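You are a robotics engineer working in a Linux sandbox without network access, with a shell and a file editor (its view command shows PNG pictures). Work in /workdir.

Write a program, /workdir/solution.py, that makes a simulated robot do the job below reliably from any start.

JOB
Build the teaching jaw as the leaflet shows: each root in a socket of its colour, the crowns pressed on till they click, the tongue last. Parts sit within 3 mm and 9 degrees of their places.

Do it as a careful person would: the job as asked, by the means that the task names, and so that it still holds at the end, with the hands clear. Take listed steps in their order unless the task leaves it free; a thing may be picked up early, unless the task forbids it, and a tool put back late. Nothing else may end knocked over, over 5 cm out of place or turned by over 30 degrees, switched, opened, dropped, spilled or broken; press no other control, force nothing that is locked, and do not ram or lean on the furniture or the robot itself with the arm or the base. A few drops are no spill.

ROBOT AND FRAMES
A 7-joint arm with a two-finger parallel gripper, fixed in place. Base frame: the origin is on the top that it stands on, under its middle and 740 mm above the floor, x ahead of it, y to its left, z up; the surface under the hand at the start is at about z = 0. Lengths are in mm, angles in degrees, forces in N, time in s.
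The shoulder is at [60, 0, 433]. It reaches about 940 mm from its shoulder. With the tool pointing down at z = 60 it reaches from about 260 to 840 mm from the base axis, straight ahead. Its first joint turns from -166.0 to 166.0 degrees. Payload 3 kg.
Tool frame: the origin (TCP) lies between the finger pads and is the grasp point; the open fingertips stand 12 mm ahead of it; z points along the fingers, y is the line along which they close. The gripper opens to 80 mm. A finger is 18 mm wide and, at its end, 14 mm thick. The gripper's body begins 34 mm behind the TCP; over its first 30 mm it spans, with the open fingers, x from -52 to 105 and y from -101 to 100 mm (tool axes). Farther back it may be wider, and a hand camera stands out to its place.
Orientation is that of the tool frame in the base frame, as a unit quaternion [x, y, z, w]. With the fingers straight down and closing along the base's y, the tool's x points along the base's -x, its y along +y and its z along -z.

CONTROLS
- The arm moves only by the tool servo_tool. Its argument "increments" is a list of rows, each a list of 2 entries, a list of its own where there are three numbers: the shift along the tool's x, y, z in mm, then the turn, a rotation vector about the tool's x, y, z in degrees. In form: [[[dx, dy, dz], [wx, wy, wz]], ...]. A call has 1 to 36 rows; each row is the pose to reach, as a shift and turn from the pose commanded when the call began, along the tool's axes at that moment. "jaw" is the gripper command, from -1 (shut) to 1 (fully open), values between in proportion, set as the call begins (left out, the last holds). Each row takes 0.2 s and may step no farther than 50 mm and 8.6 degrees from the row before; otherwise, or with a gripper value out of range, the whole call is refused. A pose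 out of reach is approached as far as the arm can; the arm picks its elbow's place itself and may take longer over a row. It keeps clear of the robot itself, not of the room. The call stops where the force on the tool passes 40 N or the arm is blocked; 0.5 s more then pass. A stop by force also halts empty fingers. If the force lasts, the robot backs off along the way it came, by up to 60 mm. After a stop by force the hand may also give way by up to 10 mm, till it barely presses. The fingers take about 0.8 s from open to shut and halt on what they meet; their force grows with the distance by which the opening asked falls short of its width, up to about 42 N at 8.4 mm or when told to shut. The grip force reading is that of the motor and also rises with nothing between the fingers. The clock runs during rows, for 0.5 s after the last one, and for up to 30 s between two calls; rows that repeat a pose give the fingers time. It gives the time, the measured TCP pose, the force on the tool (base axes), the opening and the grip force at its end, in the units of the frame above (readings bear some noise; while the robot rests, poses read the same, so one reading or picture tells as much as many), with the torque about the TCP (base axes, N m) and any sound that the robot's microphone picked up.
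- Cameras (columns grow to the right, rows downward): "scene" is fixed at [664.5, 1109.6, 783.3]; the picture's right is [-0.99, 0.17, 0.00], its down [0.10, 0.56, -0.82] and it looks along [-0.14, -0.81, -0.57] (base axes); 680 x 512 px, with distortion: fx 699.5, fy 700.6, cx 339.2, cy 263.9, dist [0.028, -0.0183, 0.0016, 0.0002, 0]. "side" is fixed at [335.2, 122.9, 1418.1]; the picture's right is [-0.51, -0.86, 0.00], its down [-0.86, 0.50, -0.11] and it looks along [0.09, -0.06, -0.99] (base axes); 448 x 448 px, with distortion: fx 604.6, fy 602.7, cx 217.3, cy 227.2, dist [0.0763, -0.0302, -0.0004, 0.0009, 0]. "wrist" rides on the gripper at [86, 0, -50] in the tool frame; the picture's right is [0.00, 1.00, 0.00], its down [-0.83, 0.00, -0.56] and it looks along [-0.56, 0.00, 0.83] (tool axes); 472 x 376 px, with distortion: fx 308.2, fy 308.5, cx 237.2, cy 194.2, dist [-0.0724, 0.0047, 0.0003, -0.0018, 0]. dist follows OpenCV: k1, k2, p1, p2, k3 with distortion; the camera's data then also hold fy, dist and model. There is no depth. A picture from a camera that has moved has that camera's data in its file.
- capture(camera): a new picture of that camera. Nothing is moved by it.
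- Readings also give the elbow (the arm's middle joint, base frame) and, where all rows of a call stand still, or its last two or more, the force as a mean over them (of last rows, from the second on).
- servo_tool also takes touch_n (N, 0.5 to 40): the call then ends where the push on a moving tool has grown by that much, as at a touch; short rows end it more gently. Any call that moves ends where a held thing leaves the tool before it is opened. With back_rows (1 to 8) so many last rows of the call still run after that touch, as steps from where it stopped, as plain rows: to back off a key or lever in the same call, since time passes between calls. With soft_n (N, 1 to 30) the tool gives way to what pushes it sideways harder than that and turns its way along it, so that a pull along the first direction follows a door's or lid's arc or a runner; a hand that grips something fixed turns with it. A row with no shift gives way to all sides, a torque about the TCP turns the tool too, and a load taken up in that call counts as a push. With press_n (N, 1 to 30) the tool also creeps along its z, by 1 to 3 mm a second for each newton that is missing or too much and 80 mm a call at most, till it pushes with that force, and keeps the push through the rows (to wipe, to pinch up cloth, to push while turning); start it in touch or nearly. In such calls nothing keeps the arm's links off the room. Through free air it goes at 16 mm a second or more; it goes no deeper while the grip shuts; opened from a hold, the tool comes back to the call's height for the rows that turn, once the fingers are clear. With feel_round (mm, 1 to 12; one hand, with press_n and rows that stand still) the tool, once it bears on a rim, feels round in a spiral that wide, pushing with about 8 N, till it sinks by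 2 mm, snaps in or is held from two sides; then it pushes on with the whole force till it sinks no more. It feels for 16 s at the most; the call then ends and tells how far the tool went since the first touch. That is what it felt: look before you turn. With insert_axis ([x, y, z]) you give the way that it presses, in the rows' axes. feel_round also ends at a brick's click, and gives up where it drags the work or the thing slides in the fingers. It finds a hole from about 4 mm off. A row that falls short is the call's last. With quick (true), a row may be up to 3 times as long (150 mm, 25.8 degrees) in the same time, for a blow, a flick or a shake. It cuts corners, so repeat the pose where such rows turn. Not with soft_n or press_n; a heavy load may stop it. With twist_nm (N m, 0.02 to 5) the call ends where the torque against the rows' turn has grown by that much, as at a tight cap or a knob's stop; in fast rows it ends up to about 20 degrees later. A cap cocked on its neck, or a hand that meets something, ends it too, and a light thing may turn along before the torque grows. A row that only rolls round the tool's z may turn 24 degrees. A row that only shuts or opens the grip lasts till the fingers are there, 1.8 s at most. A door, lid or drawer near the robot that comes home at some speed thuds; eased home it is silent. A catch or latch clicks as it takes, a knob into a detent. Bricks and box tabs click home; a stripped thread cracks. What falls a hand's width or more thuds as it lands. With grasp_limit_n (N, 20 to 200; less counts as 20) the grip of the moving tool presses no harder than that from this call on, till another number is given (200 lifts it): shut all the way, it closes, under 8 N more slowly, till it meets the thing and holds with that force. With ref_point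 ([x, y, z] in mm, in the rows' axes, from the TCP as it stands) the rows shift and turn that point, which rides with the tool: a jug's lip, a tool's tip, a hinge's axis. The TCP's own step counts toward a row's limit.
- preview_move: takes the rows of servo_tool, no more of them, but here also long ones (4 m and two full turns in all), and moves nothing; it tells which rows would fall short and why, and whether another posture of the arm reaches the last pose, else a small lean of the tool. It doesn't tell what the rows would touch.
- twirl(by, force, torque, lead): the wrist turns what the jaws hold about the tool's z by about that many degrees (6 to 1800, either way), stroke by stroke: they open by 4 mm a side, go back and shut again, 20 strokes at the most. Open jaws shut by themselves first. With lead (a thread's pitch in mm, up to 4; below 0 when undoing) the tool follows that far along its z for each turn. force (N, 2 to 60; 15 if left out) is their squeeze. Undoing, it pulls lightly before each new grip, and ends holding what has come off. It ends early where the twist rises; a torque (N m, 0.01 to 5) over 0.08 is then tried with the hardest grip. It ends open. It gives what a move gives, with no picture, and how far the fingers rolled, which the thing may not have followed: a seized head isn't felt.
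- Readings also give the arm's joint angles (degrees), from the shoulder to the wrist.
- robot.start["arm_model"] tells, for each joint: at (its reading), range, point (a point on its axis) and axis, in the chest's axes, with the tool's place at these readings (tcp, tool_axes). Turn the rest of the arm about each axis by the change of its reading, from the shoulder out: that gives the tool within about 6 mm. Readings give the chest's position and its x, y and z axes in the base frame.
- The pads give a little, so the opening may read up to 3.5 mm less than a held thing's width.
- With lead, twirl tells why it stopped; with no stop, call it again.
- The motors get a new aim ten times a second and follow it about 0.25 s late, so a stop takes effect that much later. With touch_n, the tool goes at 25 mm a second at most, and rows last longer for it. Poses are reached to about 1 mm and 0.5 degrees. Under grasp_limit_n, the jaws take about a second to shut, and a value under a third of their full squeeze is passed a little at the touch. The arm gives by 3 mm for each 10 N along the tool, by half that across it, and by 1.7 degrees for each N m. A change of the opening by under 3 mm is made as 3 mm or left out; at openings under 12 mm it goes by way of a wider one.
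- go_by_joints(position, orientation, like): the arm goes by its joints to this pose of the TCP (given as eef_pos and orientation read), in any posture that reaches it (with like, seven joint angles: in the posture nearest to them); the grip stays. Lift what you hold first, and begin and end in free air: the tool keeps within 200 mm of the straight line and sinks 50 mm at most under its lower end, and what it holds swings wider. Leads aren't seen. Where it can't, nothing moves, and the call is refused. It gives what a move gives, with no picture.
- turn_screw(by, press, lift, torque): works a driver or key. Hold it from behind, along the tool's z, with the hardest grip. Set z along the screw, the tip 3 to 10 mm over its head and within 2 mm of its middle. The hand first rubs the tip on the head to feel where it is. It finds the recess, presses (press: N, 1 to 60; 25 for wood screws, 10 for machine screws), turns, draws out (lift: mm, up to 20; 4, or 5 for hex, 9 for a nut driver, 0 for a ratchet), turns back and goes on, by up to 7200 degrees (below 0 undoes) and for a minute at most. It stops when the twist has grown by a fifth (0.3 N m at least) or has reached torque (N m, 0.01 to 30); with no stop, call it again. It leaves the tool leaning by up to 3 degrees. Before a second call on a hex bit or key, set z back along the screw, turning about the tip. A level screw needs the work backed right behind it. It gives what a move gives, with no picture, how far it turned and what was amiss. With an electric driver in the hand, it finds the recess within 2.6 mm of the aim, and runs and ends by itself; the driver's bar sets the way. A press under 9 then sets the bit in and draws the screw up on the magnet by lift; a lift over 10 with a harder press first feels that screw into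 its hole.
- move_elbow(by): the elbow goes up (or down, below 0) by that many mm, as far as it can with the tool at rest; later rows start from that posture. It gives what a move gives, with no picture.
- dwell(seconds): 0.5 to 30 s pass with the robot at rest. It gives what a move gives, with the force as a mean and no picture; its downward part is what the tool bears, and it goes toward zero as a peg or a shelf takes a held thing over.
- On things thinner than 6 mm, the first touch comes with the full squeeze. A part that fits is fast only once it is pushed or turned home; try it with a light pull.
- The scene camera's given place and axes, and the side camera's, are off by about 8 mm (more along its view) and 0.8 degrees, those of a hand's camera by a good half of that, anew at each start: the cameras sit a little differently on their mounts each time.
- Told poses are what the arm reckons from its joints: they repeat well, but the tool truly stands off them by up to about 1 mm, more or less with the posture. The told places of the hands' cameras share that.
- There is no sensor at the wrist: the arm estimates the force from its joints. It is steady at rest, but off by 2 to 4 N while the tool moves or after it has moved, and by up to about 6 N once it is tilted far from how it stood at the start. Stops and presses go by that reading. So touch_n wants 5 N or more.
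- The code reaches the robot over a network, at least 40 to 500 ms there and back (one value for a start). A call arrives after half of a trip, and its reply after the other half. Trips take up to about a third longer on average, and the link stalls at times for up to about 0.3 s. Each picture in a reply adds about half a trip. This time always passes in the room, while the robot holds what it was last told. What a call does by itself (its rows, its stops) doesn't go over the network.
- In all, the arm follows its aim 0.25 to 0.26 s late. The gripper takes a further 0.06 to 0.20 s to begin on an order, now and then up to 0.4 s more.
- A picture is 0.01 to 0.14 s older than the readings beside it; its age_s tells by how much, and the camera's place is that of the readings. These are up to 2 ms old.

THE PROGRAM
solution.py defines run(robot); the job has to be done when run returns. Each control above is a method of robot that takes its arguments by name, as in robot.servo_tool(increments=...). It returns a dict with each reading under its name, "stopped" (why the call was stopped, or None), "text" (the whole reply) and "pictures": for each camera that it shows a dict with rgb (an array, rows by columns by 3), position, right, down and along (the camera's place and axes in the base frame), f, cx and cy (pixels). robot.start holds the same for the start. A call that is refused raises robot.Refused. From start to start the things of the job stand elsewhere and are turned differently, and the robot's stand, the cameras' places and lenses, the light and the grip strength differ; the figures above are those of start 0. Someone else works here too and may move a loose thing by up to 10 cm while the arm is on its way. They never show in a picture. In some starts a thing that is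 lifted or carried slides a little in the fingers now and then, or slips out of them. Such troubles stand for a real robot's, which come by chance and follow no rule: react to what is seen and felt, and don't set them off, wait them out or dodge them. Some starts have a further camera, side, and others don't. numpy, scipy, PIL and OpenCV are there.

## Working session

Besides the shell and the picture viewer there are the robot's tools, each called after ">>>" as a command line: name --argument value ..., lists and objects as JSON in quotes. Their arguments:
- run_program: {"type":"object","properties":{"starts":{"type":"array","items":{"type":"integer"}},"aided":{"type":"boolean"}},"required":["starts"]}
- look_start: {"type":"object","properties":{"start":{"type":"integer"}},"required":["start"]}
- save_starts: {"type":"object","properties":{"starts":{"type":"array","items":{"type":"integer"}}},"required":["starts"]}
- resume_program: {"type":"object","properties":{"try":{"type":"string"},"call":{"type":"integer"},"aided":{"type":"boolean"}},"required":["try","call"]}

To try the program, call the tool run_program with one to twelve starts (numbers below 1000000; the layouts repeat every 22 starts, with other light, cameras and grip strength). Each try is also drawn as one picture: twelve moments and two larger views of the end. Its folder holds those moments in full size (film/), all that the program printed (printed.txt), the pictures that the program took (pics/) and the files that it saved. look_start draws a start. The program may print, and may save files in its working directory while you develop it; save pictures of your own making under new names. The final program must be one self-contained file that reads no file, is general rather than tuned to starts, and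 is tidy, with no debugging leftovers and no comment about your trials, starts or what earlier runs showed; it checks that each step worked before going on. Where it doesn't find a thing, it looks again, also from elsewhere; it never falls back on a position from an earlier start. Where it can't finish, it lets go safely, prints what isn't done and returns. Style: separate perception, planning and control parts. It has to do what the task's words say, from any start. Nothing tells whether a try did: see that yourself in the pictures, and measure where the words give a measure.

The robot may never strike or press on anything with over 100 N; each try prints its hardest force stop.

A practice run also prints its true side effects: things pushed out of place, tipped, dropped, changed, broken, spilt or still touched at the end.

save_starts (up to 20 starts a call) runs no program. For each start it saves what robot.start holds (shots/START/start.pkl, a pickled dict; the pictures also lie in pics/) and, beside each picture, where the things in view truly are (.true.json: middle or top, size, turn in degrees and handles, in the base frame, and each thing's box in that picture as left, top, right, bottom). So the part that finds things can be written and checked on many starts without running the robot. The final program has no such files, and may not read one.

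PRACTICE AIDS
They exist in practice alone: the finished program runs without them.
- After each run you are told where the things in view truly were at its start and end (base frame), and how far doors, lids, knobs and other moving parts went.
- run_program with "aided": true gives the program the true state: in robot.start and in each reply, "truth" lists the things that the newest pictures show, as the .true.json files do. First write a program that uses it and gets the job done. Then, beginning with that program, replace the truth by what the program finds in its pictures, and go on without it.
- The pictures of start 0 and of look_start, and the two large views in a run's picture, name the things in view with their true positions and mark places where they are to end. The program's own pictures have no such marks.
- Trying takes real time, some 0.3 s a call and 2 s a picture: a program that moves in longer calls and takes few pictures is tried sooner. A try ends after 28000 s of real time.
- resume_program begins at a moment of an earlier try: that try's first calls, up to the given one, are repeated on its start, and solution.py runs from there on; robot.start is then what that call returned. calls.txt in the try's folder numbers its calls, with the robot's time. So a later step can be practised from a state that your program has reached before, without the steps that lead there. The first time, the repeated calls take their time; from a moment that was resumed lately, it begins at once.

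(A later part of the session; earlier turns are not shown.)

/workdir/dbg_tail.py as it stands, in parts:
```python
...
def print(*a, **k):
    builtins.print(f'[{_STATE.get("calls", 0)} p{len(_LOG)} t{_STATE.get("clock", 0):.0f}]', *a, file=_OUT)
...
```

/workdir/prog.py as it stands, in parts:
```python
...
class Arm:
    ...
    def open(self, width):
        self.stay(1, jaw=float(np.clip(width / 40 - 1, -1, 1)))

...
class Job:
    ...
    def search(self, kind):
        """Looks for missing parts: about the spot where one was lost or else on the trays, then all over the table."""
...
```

View /workdir/v/a.png

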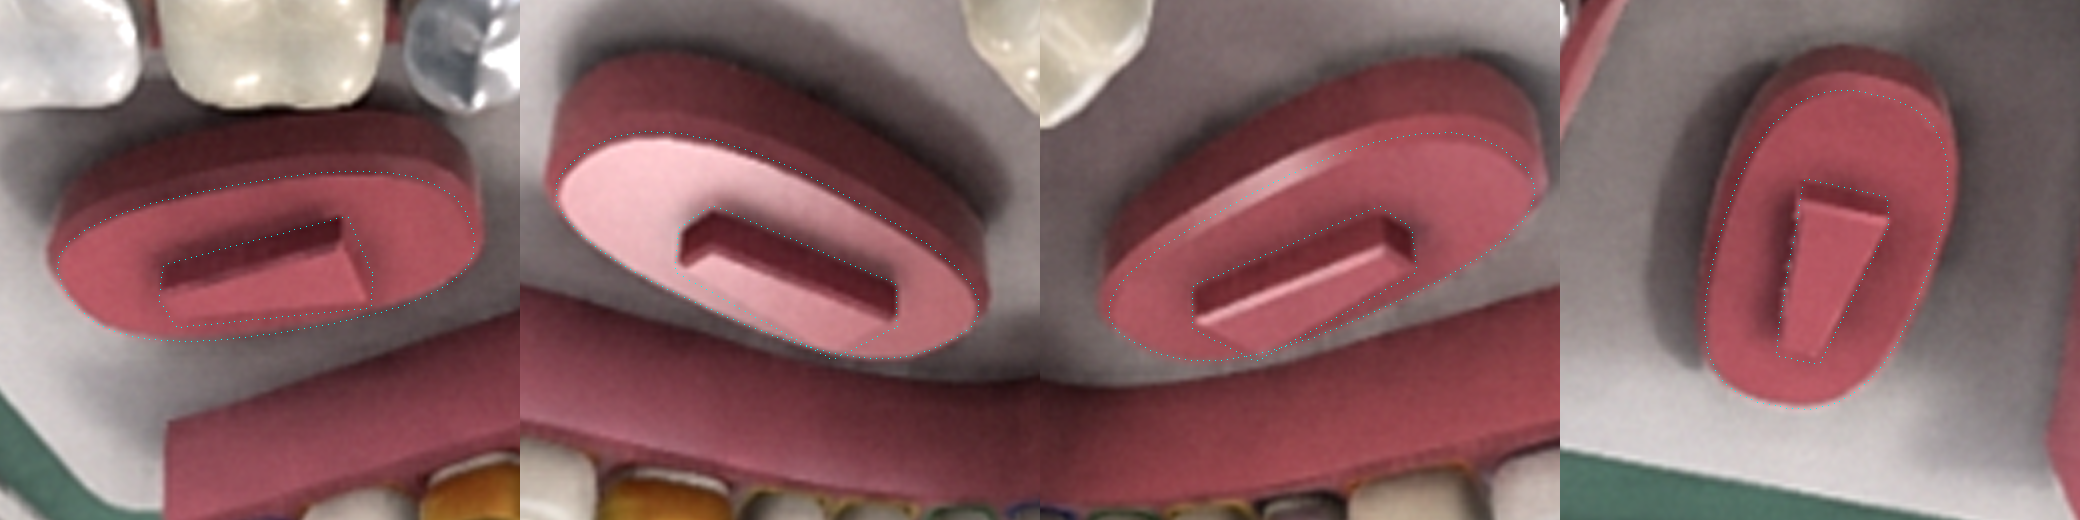

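```bash
cd /workdir && python - <<'EOF'
import re,glob,numpy as np
rows=[]
for f in sorted(glob.glob('runs/014_*/out.txt')):
    for l in open(f):
        m=re.search(r'p(\d+) .*unmoved (\w+) ([\d.]+) n(\d+) \[ *([\d.]+) +([\d.]+) *\]',l)
        if m: rows.append((f[14:-8],int(m[1]),m[2],float(m[3]),int(m[4]),float(m[5]),float(m[6])))
for k in ('jaw','tray'):
    for lo,hi in ((60,100),(100,150),(150,250),(250,400),(400,9999)):
        r=np.array([x[3:] for x in rows if x[2]==k and lo<x[4]<=hi])
        if len(r): print(k,lo,len(r),'support',np.percentile(r[:,0],[0,5,50]).round(2),'shift',np.percentile(r[:,2],[50,95,100]).round(1))
print([x for x in rows if x[4]>60 and (x[3]<.2 or x[5]>5) and (x[0]!='0' or x[1]<300)])
EOF
awk -F'[][ ]' '$2>=575 && $2<=660' runs/014_start19/out.txt | grep -v "seating\|unmoved\|short" | cut -c1-200;  awk -F'[][ ]' '$2>=150 && $2<=300' runs/014_start20/out.txt | grep -v "seating\|unmoved\|short\|NO ROUTE\|lean45 askew7" | cut -c1-200
```

```text
jaw 60 20 support [0.24 0.24 0.4 ] shift [2.2 6.1 6.3]
jaw 100 27 support [0.26 0.27 0.34] shift [1.7 5.5 5.7]
jaw 150 39 support [0.16 0.23 0.34] shift [1.4 2.8 3.1]
jaw 250 35 support [0.24 0.26 0.36] shift [0.8 2.3 2.5]
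jaw 400 53 support [0.11 0.34 0.44] shift [0.9 1.2 1.5]
tray 60 30 support [0.34 0.34 0.52] shift [1.4 3.8 4.3]
tray 100 39 support [0.23 0.28 0.46] shift [1.  5.1 6.2]
tray 150 44 support [0.37 0.4  0.57] shift [0.6 1.4 2.1]
tray 250 71 support [0.4  0.42 0.59] shift [0.8 1.7 2.2]
tray 400 57 support [0.5  0.56 0.62] shift [0.6 1.3 1.6]
[('0', 31, 'jaw', 0.27, 120, 5.5, 0.6), ('0', 180, 'jaw', 0.42, 95, 6.1, 0.6), ('12', 63, 'tray', 0.34, 121, 5.1, 0.8), ('12', 181, 'jaw', 0.24, 100, 5.5, 0.4), ('19', 111, 'jaw', 0.38, 98, 6.0, 0.5), ('5', 51, 'jaw', 0.25, 80, 5.4, 2.1), ('9', 47, 'jaw', 0.11, 410, 1.5, 0.5), ('9', 89, 'jaw', 0.29, 111, 5.4, 1.5), ('9', 119, 'jaw', 0.16, 179, 3.1, 0.4), ('9', 202, 'jaw', 0.44, 92, 5.6, 0.2)]
[578 p182 t1132]    hold 0.36 [ 0.2 -0.2 -0.2] [-0.5  0.4 -0.1] | 0.39 [ 2.1 -0.4 -2.1] [-1.1  1.7 -0.6] flip 0.00
[578 p182 t1132]    jaw 0.49/0.41 n216 shift 0.6
[590 p186 t1156] molar stump [810.4 262.8  19.3] yaw 1 tilt 0 lean10 askew0 roll0 w17.9 tcp[ 0.  0. 40.] tools 10->10 cost2.6 seat0 z18
[592 p187 t1161]    hover 0.65 0.64 101 [0.4 0.3] [0.1 0. ] 0.64 0.81
[596 p187 t1169]    grip 24.8 17.9
[596 p187 t1169] SETBACK the fingers didn't close on the molar stump
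[607 p190 t1186] molar stump [810.6 263.   19.3] yaw 0 tilt 0 lean10 askew0 roll0 w17.9 tcp[ 0. -0. 40.] tools 10->10 cost2.7 seat0 z18
[609 p191 t1194]    hover 0.74 0.90 125 [0.8 0.6] [0.2 0.2] 0.64 0.84
[613 p191 t1202]    grip 0.0 17.9
[613 p191 t1202] SETBACK the fingers didn't close on the molar stump
[622 p194 t1217] SETBACK the molar stump isn't where it was
[630 p197 t1231] molar stump [846.  269.7  12.7] yaw 172 tilt 82 lean120 askew0 roll0 w25.7 tcp[ 4. -0. 28.] tools 38->30 cost9.4 TABLE [519. 475.] tilt90
[632 p198 t1267]    hover 0.66 0.66 127 [0.6 0.4] [0.3 0.2] 0.62 0.75
[636 p198 t1275]    grip 25.2 25.7
[641 p199 t1284]    hold 0.34 [ 0.4 -0.1 -0.9] [-0.3 -0.7 -0.1] | 0.38 [ 0.7 -0.3  0.2] [-0.9 -2.1 -0.3] flip 0.00
[652 p202 t1303] molar stump [503.7 475.   12.6] yaw 13 tilt 82 lean30 askew0 roll0 w17.9 tcp[ 4.  0. 44.] tools 52->30 cost4.5 seat0 z18
[655 p203 t1311]    hover 0.67 0.66 120 [0.7 0.4] [0.3 0.3] 0.58 0.70
[659 p203 t1319]    grip 17.3 17.9
[157 p54 t338] canine [321.   45.2   8.2] yaw -27 tilt 83 lean119 askew15 roll-10 w21.7 tcp[11. -3. 30.] tools 37->30 cost17.0 TABLE [ 350. -232.] tilt90
[160 p55 t376]    hover 0.73 0.78 127 [1.2 0.9] [0.4 1. ] 0.64 0.72
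[164 p55 t385] SETBACK the hand met something on its way down to the canine
[176 p58 t406] canine [518.  294.2  30.2] yaw -118 tilt 0 lean0 askew0 roll0 w21.0 tcp[ 0.  0. 38.] tools 0->0 cost1.0 seat0 z18
[178 p59 t414]    hover 0.48 0.72 82 [0.3 0.3] [0.1 0.5] 0.47 0.69
[182 p59 t423]    grip 19.9 21.0
[186 p60 t429]    hold 0.37 [-0.8 -0.5  0.4] [-0.9  0.8 -0.1] | 0.45 [-1.5 -1.   0.3] [-2.1  1.6 -4.3] flip 0.34
[186 p60 t429]    jaw 0.48/0.40 n286 shift 0.4
[199 p64 t455] canine [320.6  45.6   7.6] yaw -28 tilt 83 lean80 askew15 roll10 w21.7 tcp[ 7. -2. 30.] tools 3->10 cost13.8 SLANT TABLE [ 425. -257.] tilt90
[201 p65 t489]    hover 0.56 0.76 160 [1.4 1.2] [0.1 4.8] 0.58 0.79
[204 p65 t497] SETBACK the hand met something on its way down to the canine
[213 p68 t514] canine [320.6  45.8   7.6] yaw -28 tilt 84 lean80 askew15 roll-10 w21.7 tcp[ 7. -2. 30.] tools 4->10 cost14.7 SLANT TABLE [ 300. -218.] tilt90
[216 p69 t554]    hover 0.63 0.76 105 [1.6 1.2] [0.5 0.9] 0.62 0.78
[221 p69 t566]    grip 19.9 21.7
[227 p70 t582]    hold 0.09 [ 0.  -0.1 -0.7] [ 0.   0.  -0.2] | 0.10 [ 0.2 -0.4 -0.7] [ 0.1 -0.3 -0.5] flip 0.08
[242 p74 t617]    hover 0.67 0.92 127 [1.5 0.4] [0.3 2.8] 0.63 0.90
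[246 p74 t626]    grip 19.2 20.8
[250 p75 t640]    hold 0.27 [-0.3  0.2  2.2] [-0.5 -0.   0.1] | 0.39 [0.1 0.5 2.3] [-0.9 -6.5 -1. ] flip 0.34
[250 p75 t640]    replanned lean38 askew6 roll-1 w20.2 tcp[ 2. -0. 41.] tools 38->38 cost1.3 TABLE [ 325. -225.] tilt0
[252 p76 t647]    hold 0.39 [ 0.1 -0.3  0.1] [-0.1 -0.   0.3] | 0.40 [-1.1 -0.5  0.4] [-0.4 -3.3  1.9] flip 0.39
[265 p79 t672] canine [ 325.1 -224.4   26.2] yaw -62 tilt 0 lean0 askew0 roll0 w21.0 tcp[ 0.  0. 38.] tools 0->0 cost2.5 seat1 z18
[267 p80 t682]    hover 0.71 0.78 101 [0.6 0.2] [0.1 0.1] 0.69 0.82
[271 p80 t692]    grip 19.7 21.0
[276 p81 t701]    hold 0.38 [-0.5 -0.1 -0.6] [-0.2  0.4 -0.2] | 0.40 [-1.8 -0.2  0.3] [-0.3  0.1 -0.7] flip 0.32
[276 p81 t701]    jaw 0.45/0.40 n273 shift 0.4
[289 p85 t726] premolar [171.5 206.2  24. ] yaw -41 tilt 0 lean35 askew0 roll0 w21.1 tcp[-0.  4. 42.] tools 35->35 cost4.0 seat0 z18
[291 p86 t735]    hover 0.76 0.89 147 [0.9 0.7] [0.2 0.1] 0.65 0.81
[295 p86 t740] SETBACK the hand met something on its way down to the premolar
```

```bash
cd /workdir && cat build.sh && wc -l src/*.py dbg_tail.py && cat dbg_tail.py
```

```text
#!/bin/sh
# prog.py = clean program (lines marked "# DEV" dropped); solution.py = with DEV lines + recording tail, unless called with "final"
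cd /workdir && cat src/[0-9]*.py | grep -v '# DEV$' > prog.py
if [ "$1" = final ]; then cp prog.py solution.py; else cat src/[0-9]*.py dbg_tail.py > solution.py; fi
    82 src/00_head.py
   183 src/10_shapes.py
   151 src/20_view.py
   134 src/21_fit.py
    92 src/22_find.py
   236 src/23_parts.py
   149 src/24_scene.py
    85 src/30_kin.py
   137 src/31_plan.py
   255 src/32_grasp.py
    68 src/40_arm.py
   423 src/50_job.py
    43 dbg_tail.py
  2038 total


# ---- development only
import pickle, time, traceback, builtins
_run, _LOG, _OUT, _STATE = run, [], open('out.txt', 'w', buffering=1), {}
np.set_printoptions(suppress=True, precision=2, linewidth=200)
def print(*a, **k):
    builtins.print(f'[{_STATE.get("calls", 0)} p{len(_LOG)} t{_STATE.get("clock", 0):.0f}]', *a, file=_OUT)
class _Spy:
    def __init__(s, r): s._r = r; s.start = r.start; s.Refused = r.Refused; s.last = r.start; s.f = open('calls2.txt', 'w', buffering=1)
    def __getattr__(s, n):
        f = getattr(s._r, n)
        def g(**k):
            _STATE['calls'] = _STATE.get('calls', 0) + 1
            try: o = f(**k)
            except s.Refused as e:
                s.f.write(f'{_STATE["calls"]} {n} REFUSED {e}\n'); raise
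            if n == 'capture':
                p = dict(o['pictures'][k['camera']]); p['rgb'] = cv2.imencode('.png', p['rgb'])[1]
                job = _STATE.get('job'); sc = job.scene
                dump = lambda t: t and (t.shape.name, t.pose)
                _LOG.append(dict(call=n, name=k['camera'], pic=p, truth=o.get('truth'), eef_pos=s.last['eef_pos'], orientation=s.last['orientation'], gap=s.last['finger_gap'], joints=s.last['joint angles'], clock=s.last['clock'],
                                 number=_STATE['calls'], jaw=dump(sc.jaw), fixtures=[dump(t) for t in sc.fixtures], sightings=[(dump(x.thing), x.support, x.paint, x.count) for x in sc.sightings],
                                 filled=[(a.name, b) for a, b in sc.filled], held=dump(job.held), correction=job.arm.cameras['wrist'].correction, cast=job.arm.cameras['wrist'].cast))
            elif n != 'preview_move':
                s.last = o; _STATE['clock'] = o['clock']
                kk = {a: b for a, b in k.items() if a not in ('increments', 'like', 'orientation', 'position')}
                s.f.write(f'{_STATE["calls"]} {n} {np.round(k["increments"][-1], 1).tolist() if "increments" in k else np.round(k.get("position", 0), 1)} {kk} -> t{o["clock"]} {o["eef_pos"]} F{o["ft_force"]} gap{o["finger_gap"]} gf{o["grasp_force"]} {o["stopped"]} {o.get("heard")} q{o["joint angles"]}\n')
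            else: s.f.write(f'{_STATE["calls"]} preview {o.get("would fall short")}\n')
            return o
        return g
_init = Job.__init__
def _job_init(self, robot): _STATE['job'] = self; _init(self, robot)
Job.__init__ = _job_init
def run(robot):
    try: _run(_Spy(robot))
    except Exception: print(traceback.format_exc()); builtins.print(traceback.format_exc()[-300:])
    finally:
        pickle.dump(dict(log=_LOG, start={k: v for k, v in robot.start.items()}), open('log.pkl', 'wb')); builtins.print('cpu', round(time.process_time()), 'filled', len(_STATE['job'].scene.filled), [(w, open('out.txt').read().count(w)) for w in ('SETBACK', 'JAM', 'NOT HOME')])
def tell_site(a, b=None):
    b = b or a; g = a.grasp; y = g.pose[:3, 1]
    return (f'lean{g.lean:.0f} askew{abs(wrap(np.degrees(np.arctan2(y[1], y[0])), 90)):.0f} roll{np.degrees(np.arcsin(y[2])):.0f} w{g.width:.1f} tcp{g.pose[:3, 3].round()} tools {180 - tilt_of(a.tool):.0f}->{180 - tilt_of(b.tool):.0f} cost{b.cost:.1f} '
            + ('SLANT ' if np.abs(a.hover - a.entry)[:2, 3].max() > 1 else '') + (f'seat{b.seat} z{b.rest[2, 3]:.0f}' if b.seat is not None else f'TABLE {b.rest[:2, 3].round()} tilt{tilt_of(b.rest):.0f}'))
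```

```bash
cd /workdir && cat src/50_job.py
```

```text
# ======================================================================================
# The job
# ======================================================================================

# Before the table has been seen, the hand keeps high; after that, above anything that a part could be.
UNSEEN = Thing(Shape("unseen things", [(None, block([170, 1300], [-1000, 1100], [0, 270])),
                                       (None, block([-300, 1300], [240, 1100], [0, 270])),
                                       (None, block([-300, 1300], [-1000, -150], [0, 270]))]), np.eye(4))
LOW_THINGS = Thing(Shape("low things", [(None, block([-300, 1300], [-1000, 1100], [0, 60]))]), np.eye(4))


class Setback(Exception):
    """A step didn't go as planned."""


class Job:
    def __init__(self, robot):
        self.arm = Arm(robot)
        self.planner = Planner(Kinematics(robot.start))
        self.scene = Scene()
        self.ceiling = UNSEEN
        self.held = None
        self.way_out = []
        self.last_seen = None
        self.unfound = set()
        self.troubles = []
        self.doubtful = False

    # ---- getting about

    @property
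    def obstacles(self):
        return self.scene.things + [self.ceiling]

    @property
    def in_hand(self):
        """The held part in the base frame; self.held has it in the tool's."""
        return Thing(self.held.shape, self.arm.pose @ self.held.pose)

    def hand(self):
        """The hand, and the part that it holds, as balls."""
        balls = hand_balls(round(self.arm.gap))
        if self.held is None:
            return balls
        corners = place(self.held.pose, self.held.shape.corners[::5])
        return np.vstack([balls, np.c_[corners, np.ones(len(corners))]])

    def check_hold(self):
        if self.held is None:
            return
        if self.arm.stopped:
            self.arm.stay(2)
        if self.arm.gap < self.held.shape.half[:2].min() * 0.6:
            name, self.last_seen, self.held = self.held.shape.name, self.in_hand.middle * (1, 1, 0), None
            raise Setback(f"the {name} slipped out of the fingers")

    def travel(self, tool, posture):
        """Swings the arm to a pose, around the obstacles; tells whether it got there."""
        arm = self.arm
        for _ in range(3):
            start = arm.joints
            for route in itertools.islice(self.planner.routes(start, posture, self.hand(), self.obstacles), 6):
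                try:
                    for stop in route:
                        arm.swing(tool if stop is route[-1] else self.planner.kinematics.forward(stop)[0][0], stop)
                        stopped = arm.stopped
                        self.check_hold()
                        if stopped:
                            print("   STOPPED", stopped)  # DEV
                            return False
                    return difference(arm.pose, tool)[0] < 5
                except arm.robot.Refused:
                    if arm.joints is not start:
                        break
            else:
                print("   NO ROUTE", start, posture.round())  # DEV
                return False
        return False

    def enter(self, site, tool):
        """Goes down from a site's hover to the tool pose, as far as nothing resists."""
        entry, hover = self.way_out = site.way_out(tool)
        self.arm.move(hover, 60, 0)
        if np.linalg.norm((hover - entry)[:2, 3]) > 1 and not self.arm.feel(entry):
            return False
        return self.arm.feel(tool) or self.arm.feel(tool)

    def leave(self):
        """Goes back up the way the hand came down, or else straight up till it is clear of all low things."""
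        arm = self.arm
        if self.way_out:
            (entry, hover), self.way_out = self.way_out, []
            if (rise := entry[2, 3] - arm.pose[2, 3]) > 1:
                arm.move(shifted(arm.commanded, rise * UP), 50, 0)
                self.check_hold()
            arm.move(hover, 80)
        else:
            balls = carried(arm.pose, self.hand())
            if (rise := CARRY_HEIGHT - (balls[:, 2] - balls[:, 3]).min()) > 10:
                arm.move(shifted(arm.commanded, rise * UP), 80)
        self.check_hold()

    # ---- looking

    def tour(self, tools, spots, count):
        """Views of the spots from the most telling of these tool poses."""
        stops = list(self.planner.viewpoints(tools, spots, count, [], self.obstacles, self.scene.standing,
                                             self.arm.cameras["wrist"], self.arm.joints, self.hand()))
        views = []
        while stops:
            tool, posture = stops.pop(np.argmin([np.abs(q - self.arm.joints).max() for _, q in stops]))
            if self.travel(tool, posture):
                views.append(self.arm.look())
                if self.held is not None:
                    views[-1].cover(views[-1].usable, self.in_hand, 0)
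        return views

    def overview(self, centre):
        spots = place(centre, block(np.arange(-500, 501, 50), np.arange(-320, 331, 50), [20]))
        spots = spots[(np.linalg.norm(spots[:, :2], axis=1) < 1000) & (depth(spots + 65 * UP, self.scene.stand) > 0)]
        places = place(centre, block(np.arange(-520, 521, 130), np.arange(-390, 391, 130), [305]))
        return self.tour(np.array([downward(at, heading) for at in places for heading in range(0, 360, 45)]), spots, 20)

    def close_views(self, target, spots, distances, count):
        tools = [aimed(target, heading, pitch, distance) for heading in range(0, 360, 30)
                 for pitch in (15, 34, 50, 62) for distance in distances]
        return self.tour(np.array(tools), spots, count)

    def jaw_views(self, distance=235):
        jaw = self.scene.jaw.pose
        return self.close_views(place(jaw, (0, -10, 40)), place(jaw, [(x, y, 75) for x, y, _ in ARCH]), [distance], 6)

    def find_jaw(self):
        """Finds the jaw anew from close by, and gives the views of it."""
        scene = self.scene
        for distance in (235, 330, 235):
            before, views = scene.jaw.pose, self.jaw_views(distance)
            found = views and scene.find_jaw(views)
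            print("   find jaw", found, np.round(difference(before, scene.jaw.pose), 1), f"{scene.jaw_support:.2f}")  # DEV
            if found and (distance < 300 or difference(before, scene.jaw.pose)[0] < 5):
                return views
        raise Setback("the jaw isn't where it was")

    def survey(self):
        """Looks over the whole table. While the jaw is empty, it also serves to calibrate the hand's camera."""
        arm, scene = self.arm, self.scene
        if scene.jaw is None:
            wide = arm.look("scene")
            wide.camera.balance([wide])
            scene.jaw = spot_jaw([wide])
            arm.move(shifted(arm.pose, max(0, 310 - arm.pose[2, 3]) * UP))
        views = self.overview(scene.jaw.pose if scene.jaw else flat(470, 100, 0, 90))
        if not views:
            raise Setback("the arm finds no way over the table")
        arm.cameras["wrist"].balance(views)
        self.unfound = set()
        if not scene.find_jaw(views, not scene.filled):
            raise Setback("the jaw isn't to be seen")
        for view in views:
            view.settle()
        scene.find_fixtures(views)
        self.ceiling = LOW_THINGS
        close = self.jaw_views()
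        scene.find_jaw(views + close, not scene.filled)
        for view in views + close:
            view.settle()
        scene.find_jaw(close)
        scene.find_fixtures(views)
        scene.find_all_parts(views + close)
        print("survey", [(k.name, len(k.seats) - len(scene.loose(k))) for k in KINDS if scene.lacks(k)], [t.shape.name for t in scene.fixtures], f"{scene.jaw_support:.2f}")  # DEV

    def inspect(self, centre, reach, count):
        """Looks closely at a square of the table."""
        target = np.r_[centre[:2], max(20, centre[2])]
        spots = target + block(*[np.linspace(-reach, reach, 5) * 0.6] * 2, [-10, 15])
        views = self.close_views(target, spots, np.array([1, 1.25, 1.7]) * max(175, 2 * reach), count)
        if not self.scene.unmoved(views, centre, reach + 30):
            self.survey()
        if views:
            self.scene.update(views, centre, reach + 30)
        return views

    def search(self, kind):
        """Looks for missing parts: about the spot where one was lost or else on the trays, then all over the table."""
        scene, lost, self.last_seen = self.scene, self.last_seen, None
        tiles = place(scene.jaw.pose, block(np.arange(-480, 481, 160), np.arange(-320, 321, 160), [20]))
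        tiles = [tile for tile in tiles if scene.table.margin(tile) > 0 and depth(tile + 65 * UP, scene.stand) > -40]
        tiles.sort(key=lambda tile: np.linalg.norm(tile - (scene.jaw.middle if lost is None else lost)))
        trays = [thing.middle for thing in scene.fixtures if thing.shape is TRAY]
        for centre in trays + tiles if lost is None else [lost] + tiles[:6] + trays + tiles[6:]:
            views = self.inspect(centre, 110, 4)
            print("   search", kind.name, centre.round(), len(views), len(scene.loose(kind)))  # DEV
            if centre is lost and depth(lost + 5 * UP, scene.jaw) < 20 and scene.lacks(kind):
                scene.filled |= {(kind, seat) for seat in scene.open_seats(kind) if scene.seating(kind, seat, views)[1]}
            if not scene.lacks(kind):
                return
        self.unfound.add(kind)

    # ---- taking a part

    def transfers(self, part, without=None):
        return Transfers(self.planner, self.scene, part, self.arm.joints, without)

    def close_up(self, part):
        """Looks closely at a part, and gives it as it really stands, with the views."""
        self.troubles.append(part.middle)
        views = self.inspect(part.middle, 40, 3)
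        near = [other for other in self.scene.loose(part.shape) if np.linalg.norm(other.middle - part.middle) < 25]
        if not near:
            self.last_seen = part.middle
            raise Setback(f"the {part.shape.name} isn't where it was")
        return min(near, key=lambda other: np.linalg.norm(other.middle - part.middle)), views

    def make_room(self, part):
        """Puts aside a neighbour that leaves no way to take the part."""
        neighbours = [other for other in around(part.middle, self.scene.parts, 90) if other is not part]
        for other in sorted(neighbours, key=lambda other: np.linalg.norm(other.middle - part.middle))[:3]:
            if self.transfers(part, other).plan():
                other, views = self.close_up(other)
                if plan := self.transfers(other).aside():
                    return self.carry(other, views, *plan)
        raise Setback(f"there is no way to take the {part.shape.name}")

    def pick(self, part, views, source):
        arm, scene, grasp, name = self.arm, self.scene, source.grasp, part.shape.name
        self.planner.failed.append(source.tool)
        if not self.travel(source.hover, source.posture):
            raise Setback(f"the arm finds no way to the {name}")
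        view, others = arm.look(), around(part.middle, scene.things_but(part))
        still = fit(part, [view], [1.5, 1], (1, 1, 1, 1, 1, 2), others)
        again = fit(part, views + [view], [1, 1, 0.8], UPRIGHT if tilt_of(part.pose) < 1 else FREE, others)
        print("   hover", f"{still.support:.2f} {still.paint:.2f} {still.count}", np.round(difference(still.thing.pose, part.pose), 1), np.round(difference(again.thing.pose, part.pose), 1), f"{again.support:.2f} {again.paint:.2f}")  # DEV
        if still.count > 30 and still.support * still.paint < 0.3 * again.support * again.paint:
            raise Setback(f"the {name} has been moved")
        arm.open(grasp.width + GRIP_PLAY)
        if not self.enter(source, again.thing.pose @ grasp.pose):
            raise Setback(f"the hand met something on its way down to the {name}")
        arm.shut()
        print("   grip", arm.gap, round(grasp.width, 1))  # DEV
        if not min(grasp.width, 2 * part.shape.half[:2].min()) * 0.75 - 2 < arm.gap < grasp.width + 3:
            raise Setback(f"the fingers didn't close on the {name}")
        self.planner.failed.pop()
        scene.forget(part)
        self.held = Thing(part.shape, inverse(grasp.pose))
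        self.leave()

    # ---- putting it where it belongs

    def line_up(self, target, doubt, jaw_sure):
        """Hovers over the target and gives the tool pose that puts the part there, or None if the plan is outdated."""
        arm, scene, rest = self.arm, self.scene, target.rest
        if not self.travel(target.hover, target.posture):
            self.planner.failed.append(target.tool)
            return None
        view = arm.look()
        self.held.pose = inverse(arm.pose) @ held_in(view, self.in_hand, doubt).pose
        if target.seat is not None:
            jaw = scene.sight_jaw(view, self.in_hand)
            if jaw is None and not jaw_sure:
                self.find_jaw()
                return None
            if jaw is not None:
                rest = jaw @ inverse(scene.jaw.pose) @ rest
        tool = rest @ inverse(self.held.pose)
        return tool if np.less(difference(tool, target.tool), (5, 5)).all() else None

    def lay(self, target, tool):
        """Lowers the part and pushes it home; tells whether it can be let go."""
        arm, kind = self.arm, self.held.shape

        def short():
            print("   short", round(arm.pose[2, 3] - tool[2, 3], 1), (arm.pose - tool)[:2, 3].round(1), arm.force, arm.clicked, (arm.stopped or "")[:40])  # DEV
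            return arm.pose[2, 3] - tool[2, 3]

        self.enter(target, shifted(tool, -1.5 * UP))
        clicked = arm.clicked
        self.check_hold()
        if target.seat is None:
            return short() < 6
        if short() > 27:
            return False
        if kind.rooted:
            if short() > 12 and target.rest[2, 3] < ROOT_FOOT + 1:
                arm.press(12, 4, feel_round=4)
            return short() < 12
        if short() > 7:
            clicked |= arm.press(kind.push, 4, feel_round=4)
        if not clicked and short() < 7:
            clicked = arm.press(kind.push, 8) or kind is not TONGUE and arm.press(30, 14)
        return clicked or -4 < short() < (4 if kind is TONGUE else 1.5)

    def release(self, target):
        """Lets go, and makes sure that a seated part is home."""
        arm, scene, kind = self.arm, self.scene, self.held.shape
        self.check_hold()
        arm.open(arm.gap + GRIP_PLAY)
        self.held = None
        self.leave()
        if target.seat is None:
            part = Thing(kind, target.rest)
            scene.expect(stood(part, []) if tilt_of(part.pose) < 40 else part)
            return
        scene.filled.add((kind, target.seat))
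        if not scene.seating(kind, target.seat, [arm.look()])[1]:
            self.doubtful = True

    def deliver(self, target):
        """Takes the held part to the target. After a failure it plans anew, and in the end only puts the part down."""
        kind, to_seat, jams, jaw_sure = self.held.shape, target.seat is not None, 0, False
        for attempt in range(12):
            jaw = self.scene.jaw
            tool = self.line_up(target, jams > 0, jaw_sure)
            jaw_sure = self.scene.jaw is not jaw and difference(self.scene.jaw.pose, jaw.pose)[0] < 2.5
            if tool is not None:
                if self.lay(target, tool):
                    return self.release(target)
                print("JAM", kind.name)  # DEV
                self.leave()
                self.planner.failed.append(target.tool)
                jams += 1
                if kind.keyed and jams == 2 and target.seat is not None:
                    self.held.pose = self.held.pose @ flat(0, 0, 0, 180)
            grasp = Grasp(inverse(self.held.pose), self.arm.gap + 1)
            target = self.transfers(self.in_hand).onward(grasp, to_seat and jams < 4 and attempt < 8)
            if target is None:
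                break
            print("   replanned", tell_site(target))  # DEV
        raise Setback(f"there is no way to put the {kind.name} down")

    def carry(self, part, views, source, target):
        print(part.shape.name, part.middle.round(1), f"yaw {yaw_of(part.pose):.0f} tilt {tilt_of(part.pose):.0f}", tell_site(source, target))  # DEV
        self.pick(part, views, source)
        self.deliver(target)

    def let_go(self):
        """Frees the hand: what it holds is lowered till it is borne."""
        arm = self.arm
        if self.held is not None:
            part, self.held = self.in_hand, None
            self.way_out = self.way_out or [arm.pose, arm.pose]
            arm.feel(shifted(arm.pose, -place(part.pose, part.shape.corners)[:, 2].min() * UP))
            self.last_seen = part.middle * (1, 1, 0)
        arm.open(max(arm.gap + GRIP_PLAY, 20))
        self.leave()

    # ---- the steps

    def review(self):
        """Looks at the jaw from all round. A part that isn't home is put in again; an empty seat is open again."""
        scene, self.doubtful = self.scene, False
        views = self.find_jaw()
        for kind in KINDS[::-1]:
            for seat in range(len(kind.seats)):
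                if (kind, seat) not in scene.filled or (CROWN_OF.get(kind), 0) in scene.filled:
                    continue
                part, home = scene.seating(kind, seat, views)
                if home:
                    continue
                print("NOT HOME", kind.name, seat)  # DEV
                scene.filled.remove((kind, seat))
                self.last_seen = scene.seat(kind, seat)[:3, 3]
                if part is not None and (plan := self.transfers(part).plan()):
                    self.carry(part, views, *plan)

    def fit_one(self, kinds):
        """Moves one part of these kinds: tumbled ones first, and last those that have made trouble."""
        scene = self.scene
        for kind in kinds:
            if scene.lacks(kind) and kind not in self.unfound:
                self.search(kind)
        parts = [part for kind in kinds for part in scene.loose(kind)]
        if parts:
            part, views = self.close_up(min(parts, key=lambda part: (
                sum(np.linalg.norm(part.middle - spot) < 25 for spot in self.troubles), tilt_of(part.pose) < 10,
                np.linalg.norm(part.middle - self.arm.pose[:3, 3]))))
            if plan := self.transfers(part).plan():
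                self.carry(part, views, *plan)
            else:
                self.make_room(part)

    def attempt(self, action, *arguments):
        try:
            action(*arguments)
        except (Setback, self.arm.robot.Refused) as setback:
            print("SETBACK", setback)  # DEV
            self.let_go()

    def work(self, step):
        """Does one of the leaflet's steps, with tries to spare."""
        for _ in range(4 + sum(3 * len(self.scene.open_seats(kind)) for kind in step)):
            if kinds := [kind for kind in step if kind in self.scene.wanted]:
                self.attempt(self.fit_one, kinds)
                if self.doubtful:
                    self.attempt(self.review)

    def stage(self):
        """The first stage that isn't finished, or None."""
        return next((stage for stage in STAGES if set(sum(stage, [])) & set(self.scene.wanted)), None)

    def build(self):
        finished = False
        for _ in range(len(STAGES) + 4):
            if (stage := self.stage()) is None:
                return
            if not finished:
                self.attempt(self.survey)
            if self.scene.table is not None:
                for step in stage:
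                    self.work(step)
                self.attempt(self.review)
                finished = self.stage() is not stage


def run(robot):
    job = Job(robot)
    try:
        job.build()
    finally:
        job.let_go()
        for kind in job.scene.wanted:
            print(f"Not done: {len(job.scene.open_seats(kind))} x {kind.name} not fitted.")
```

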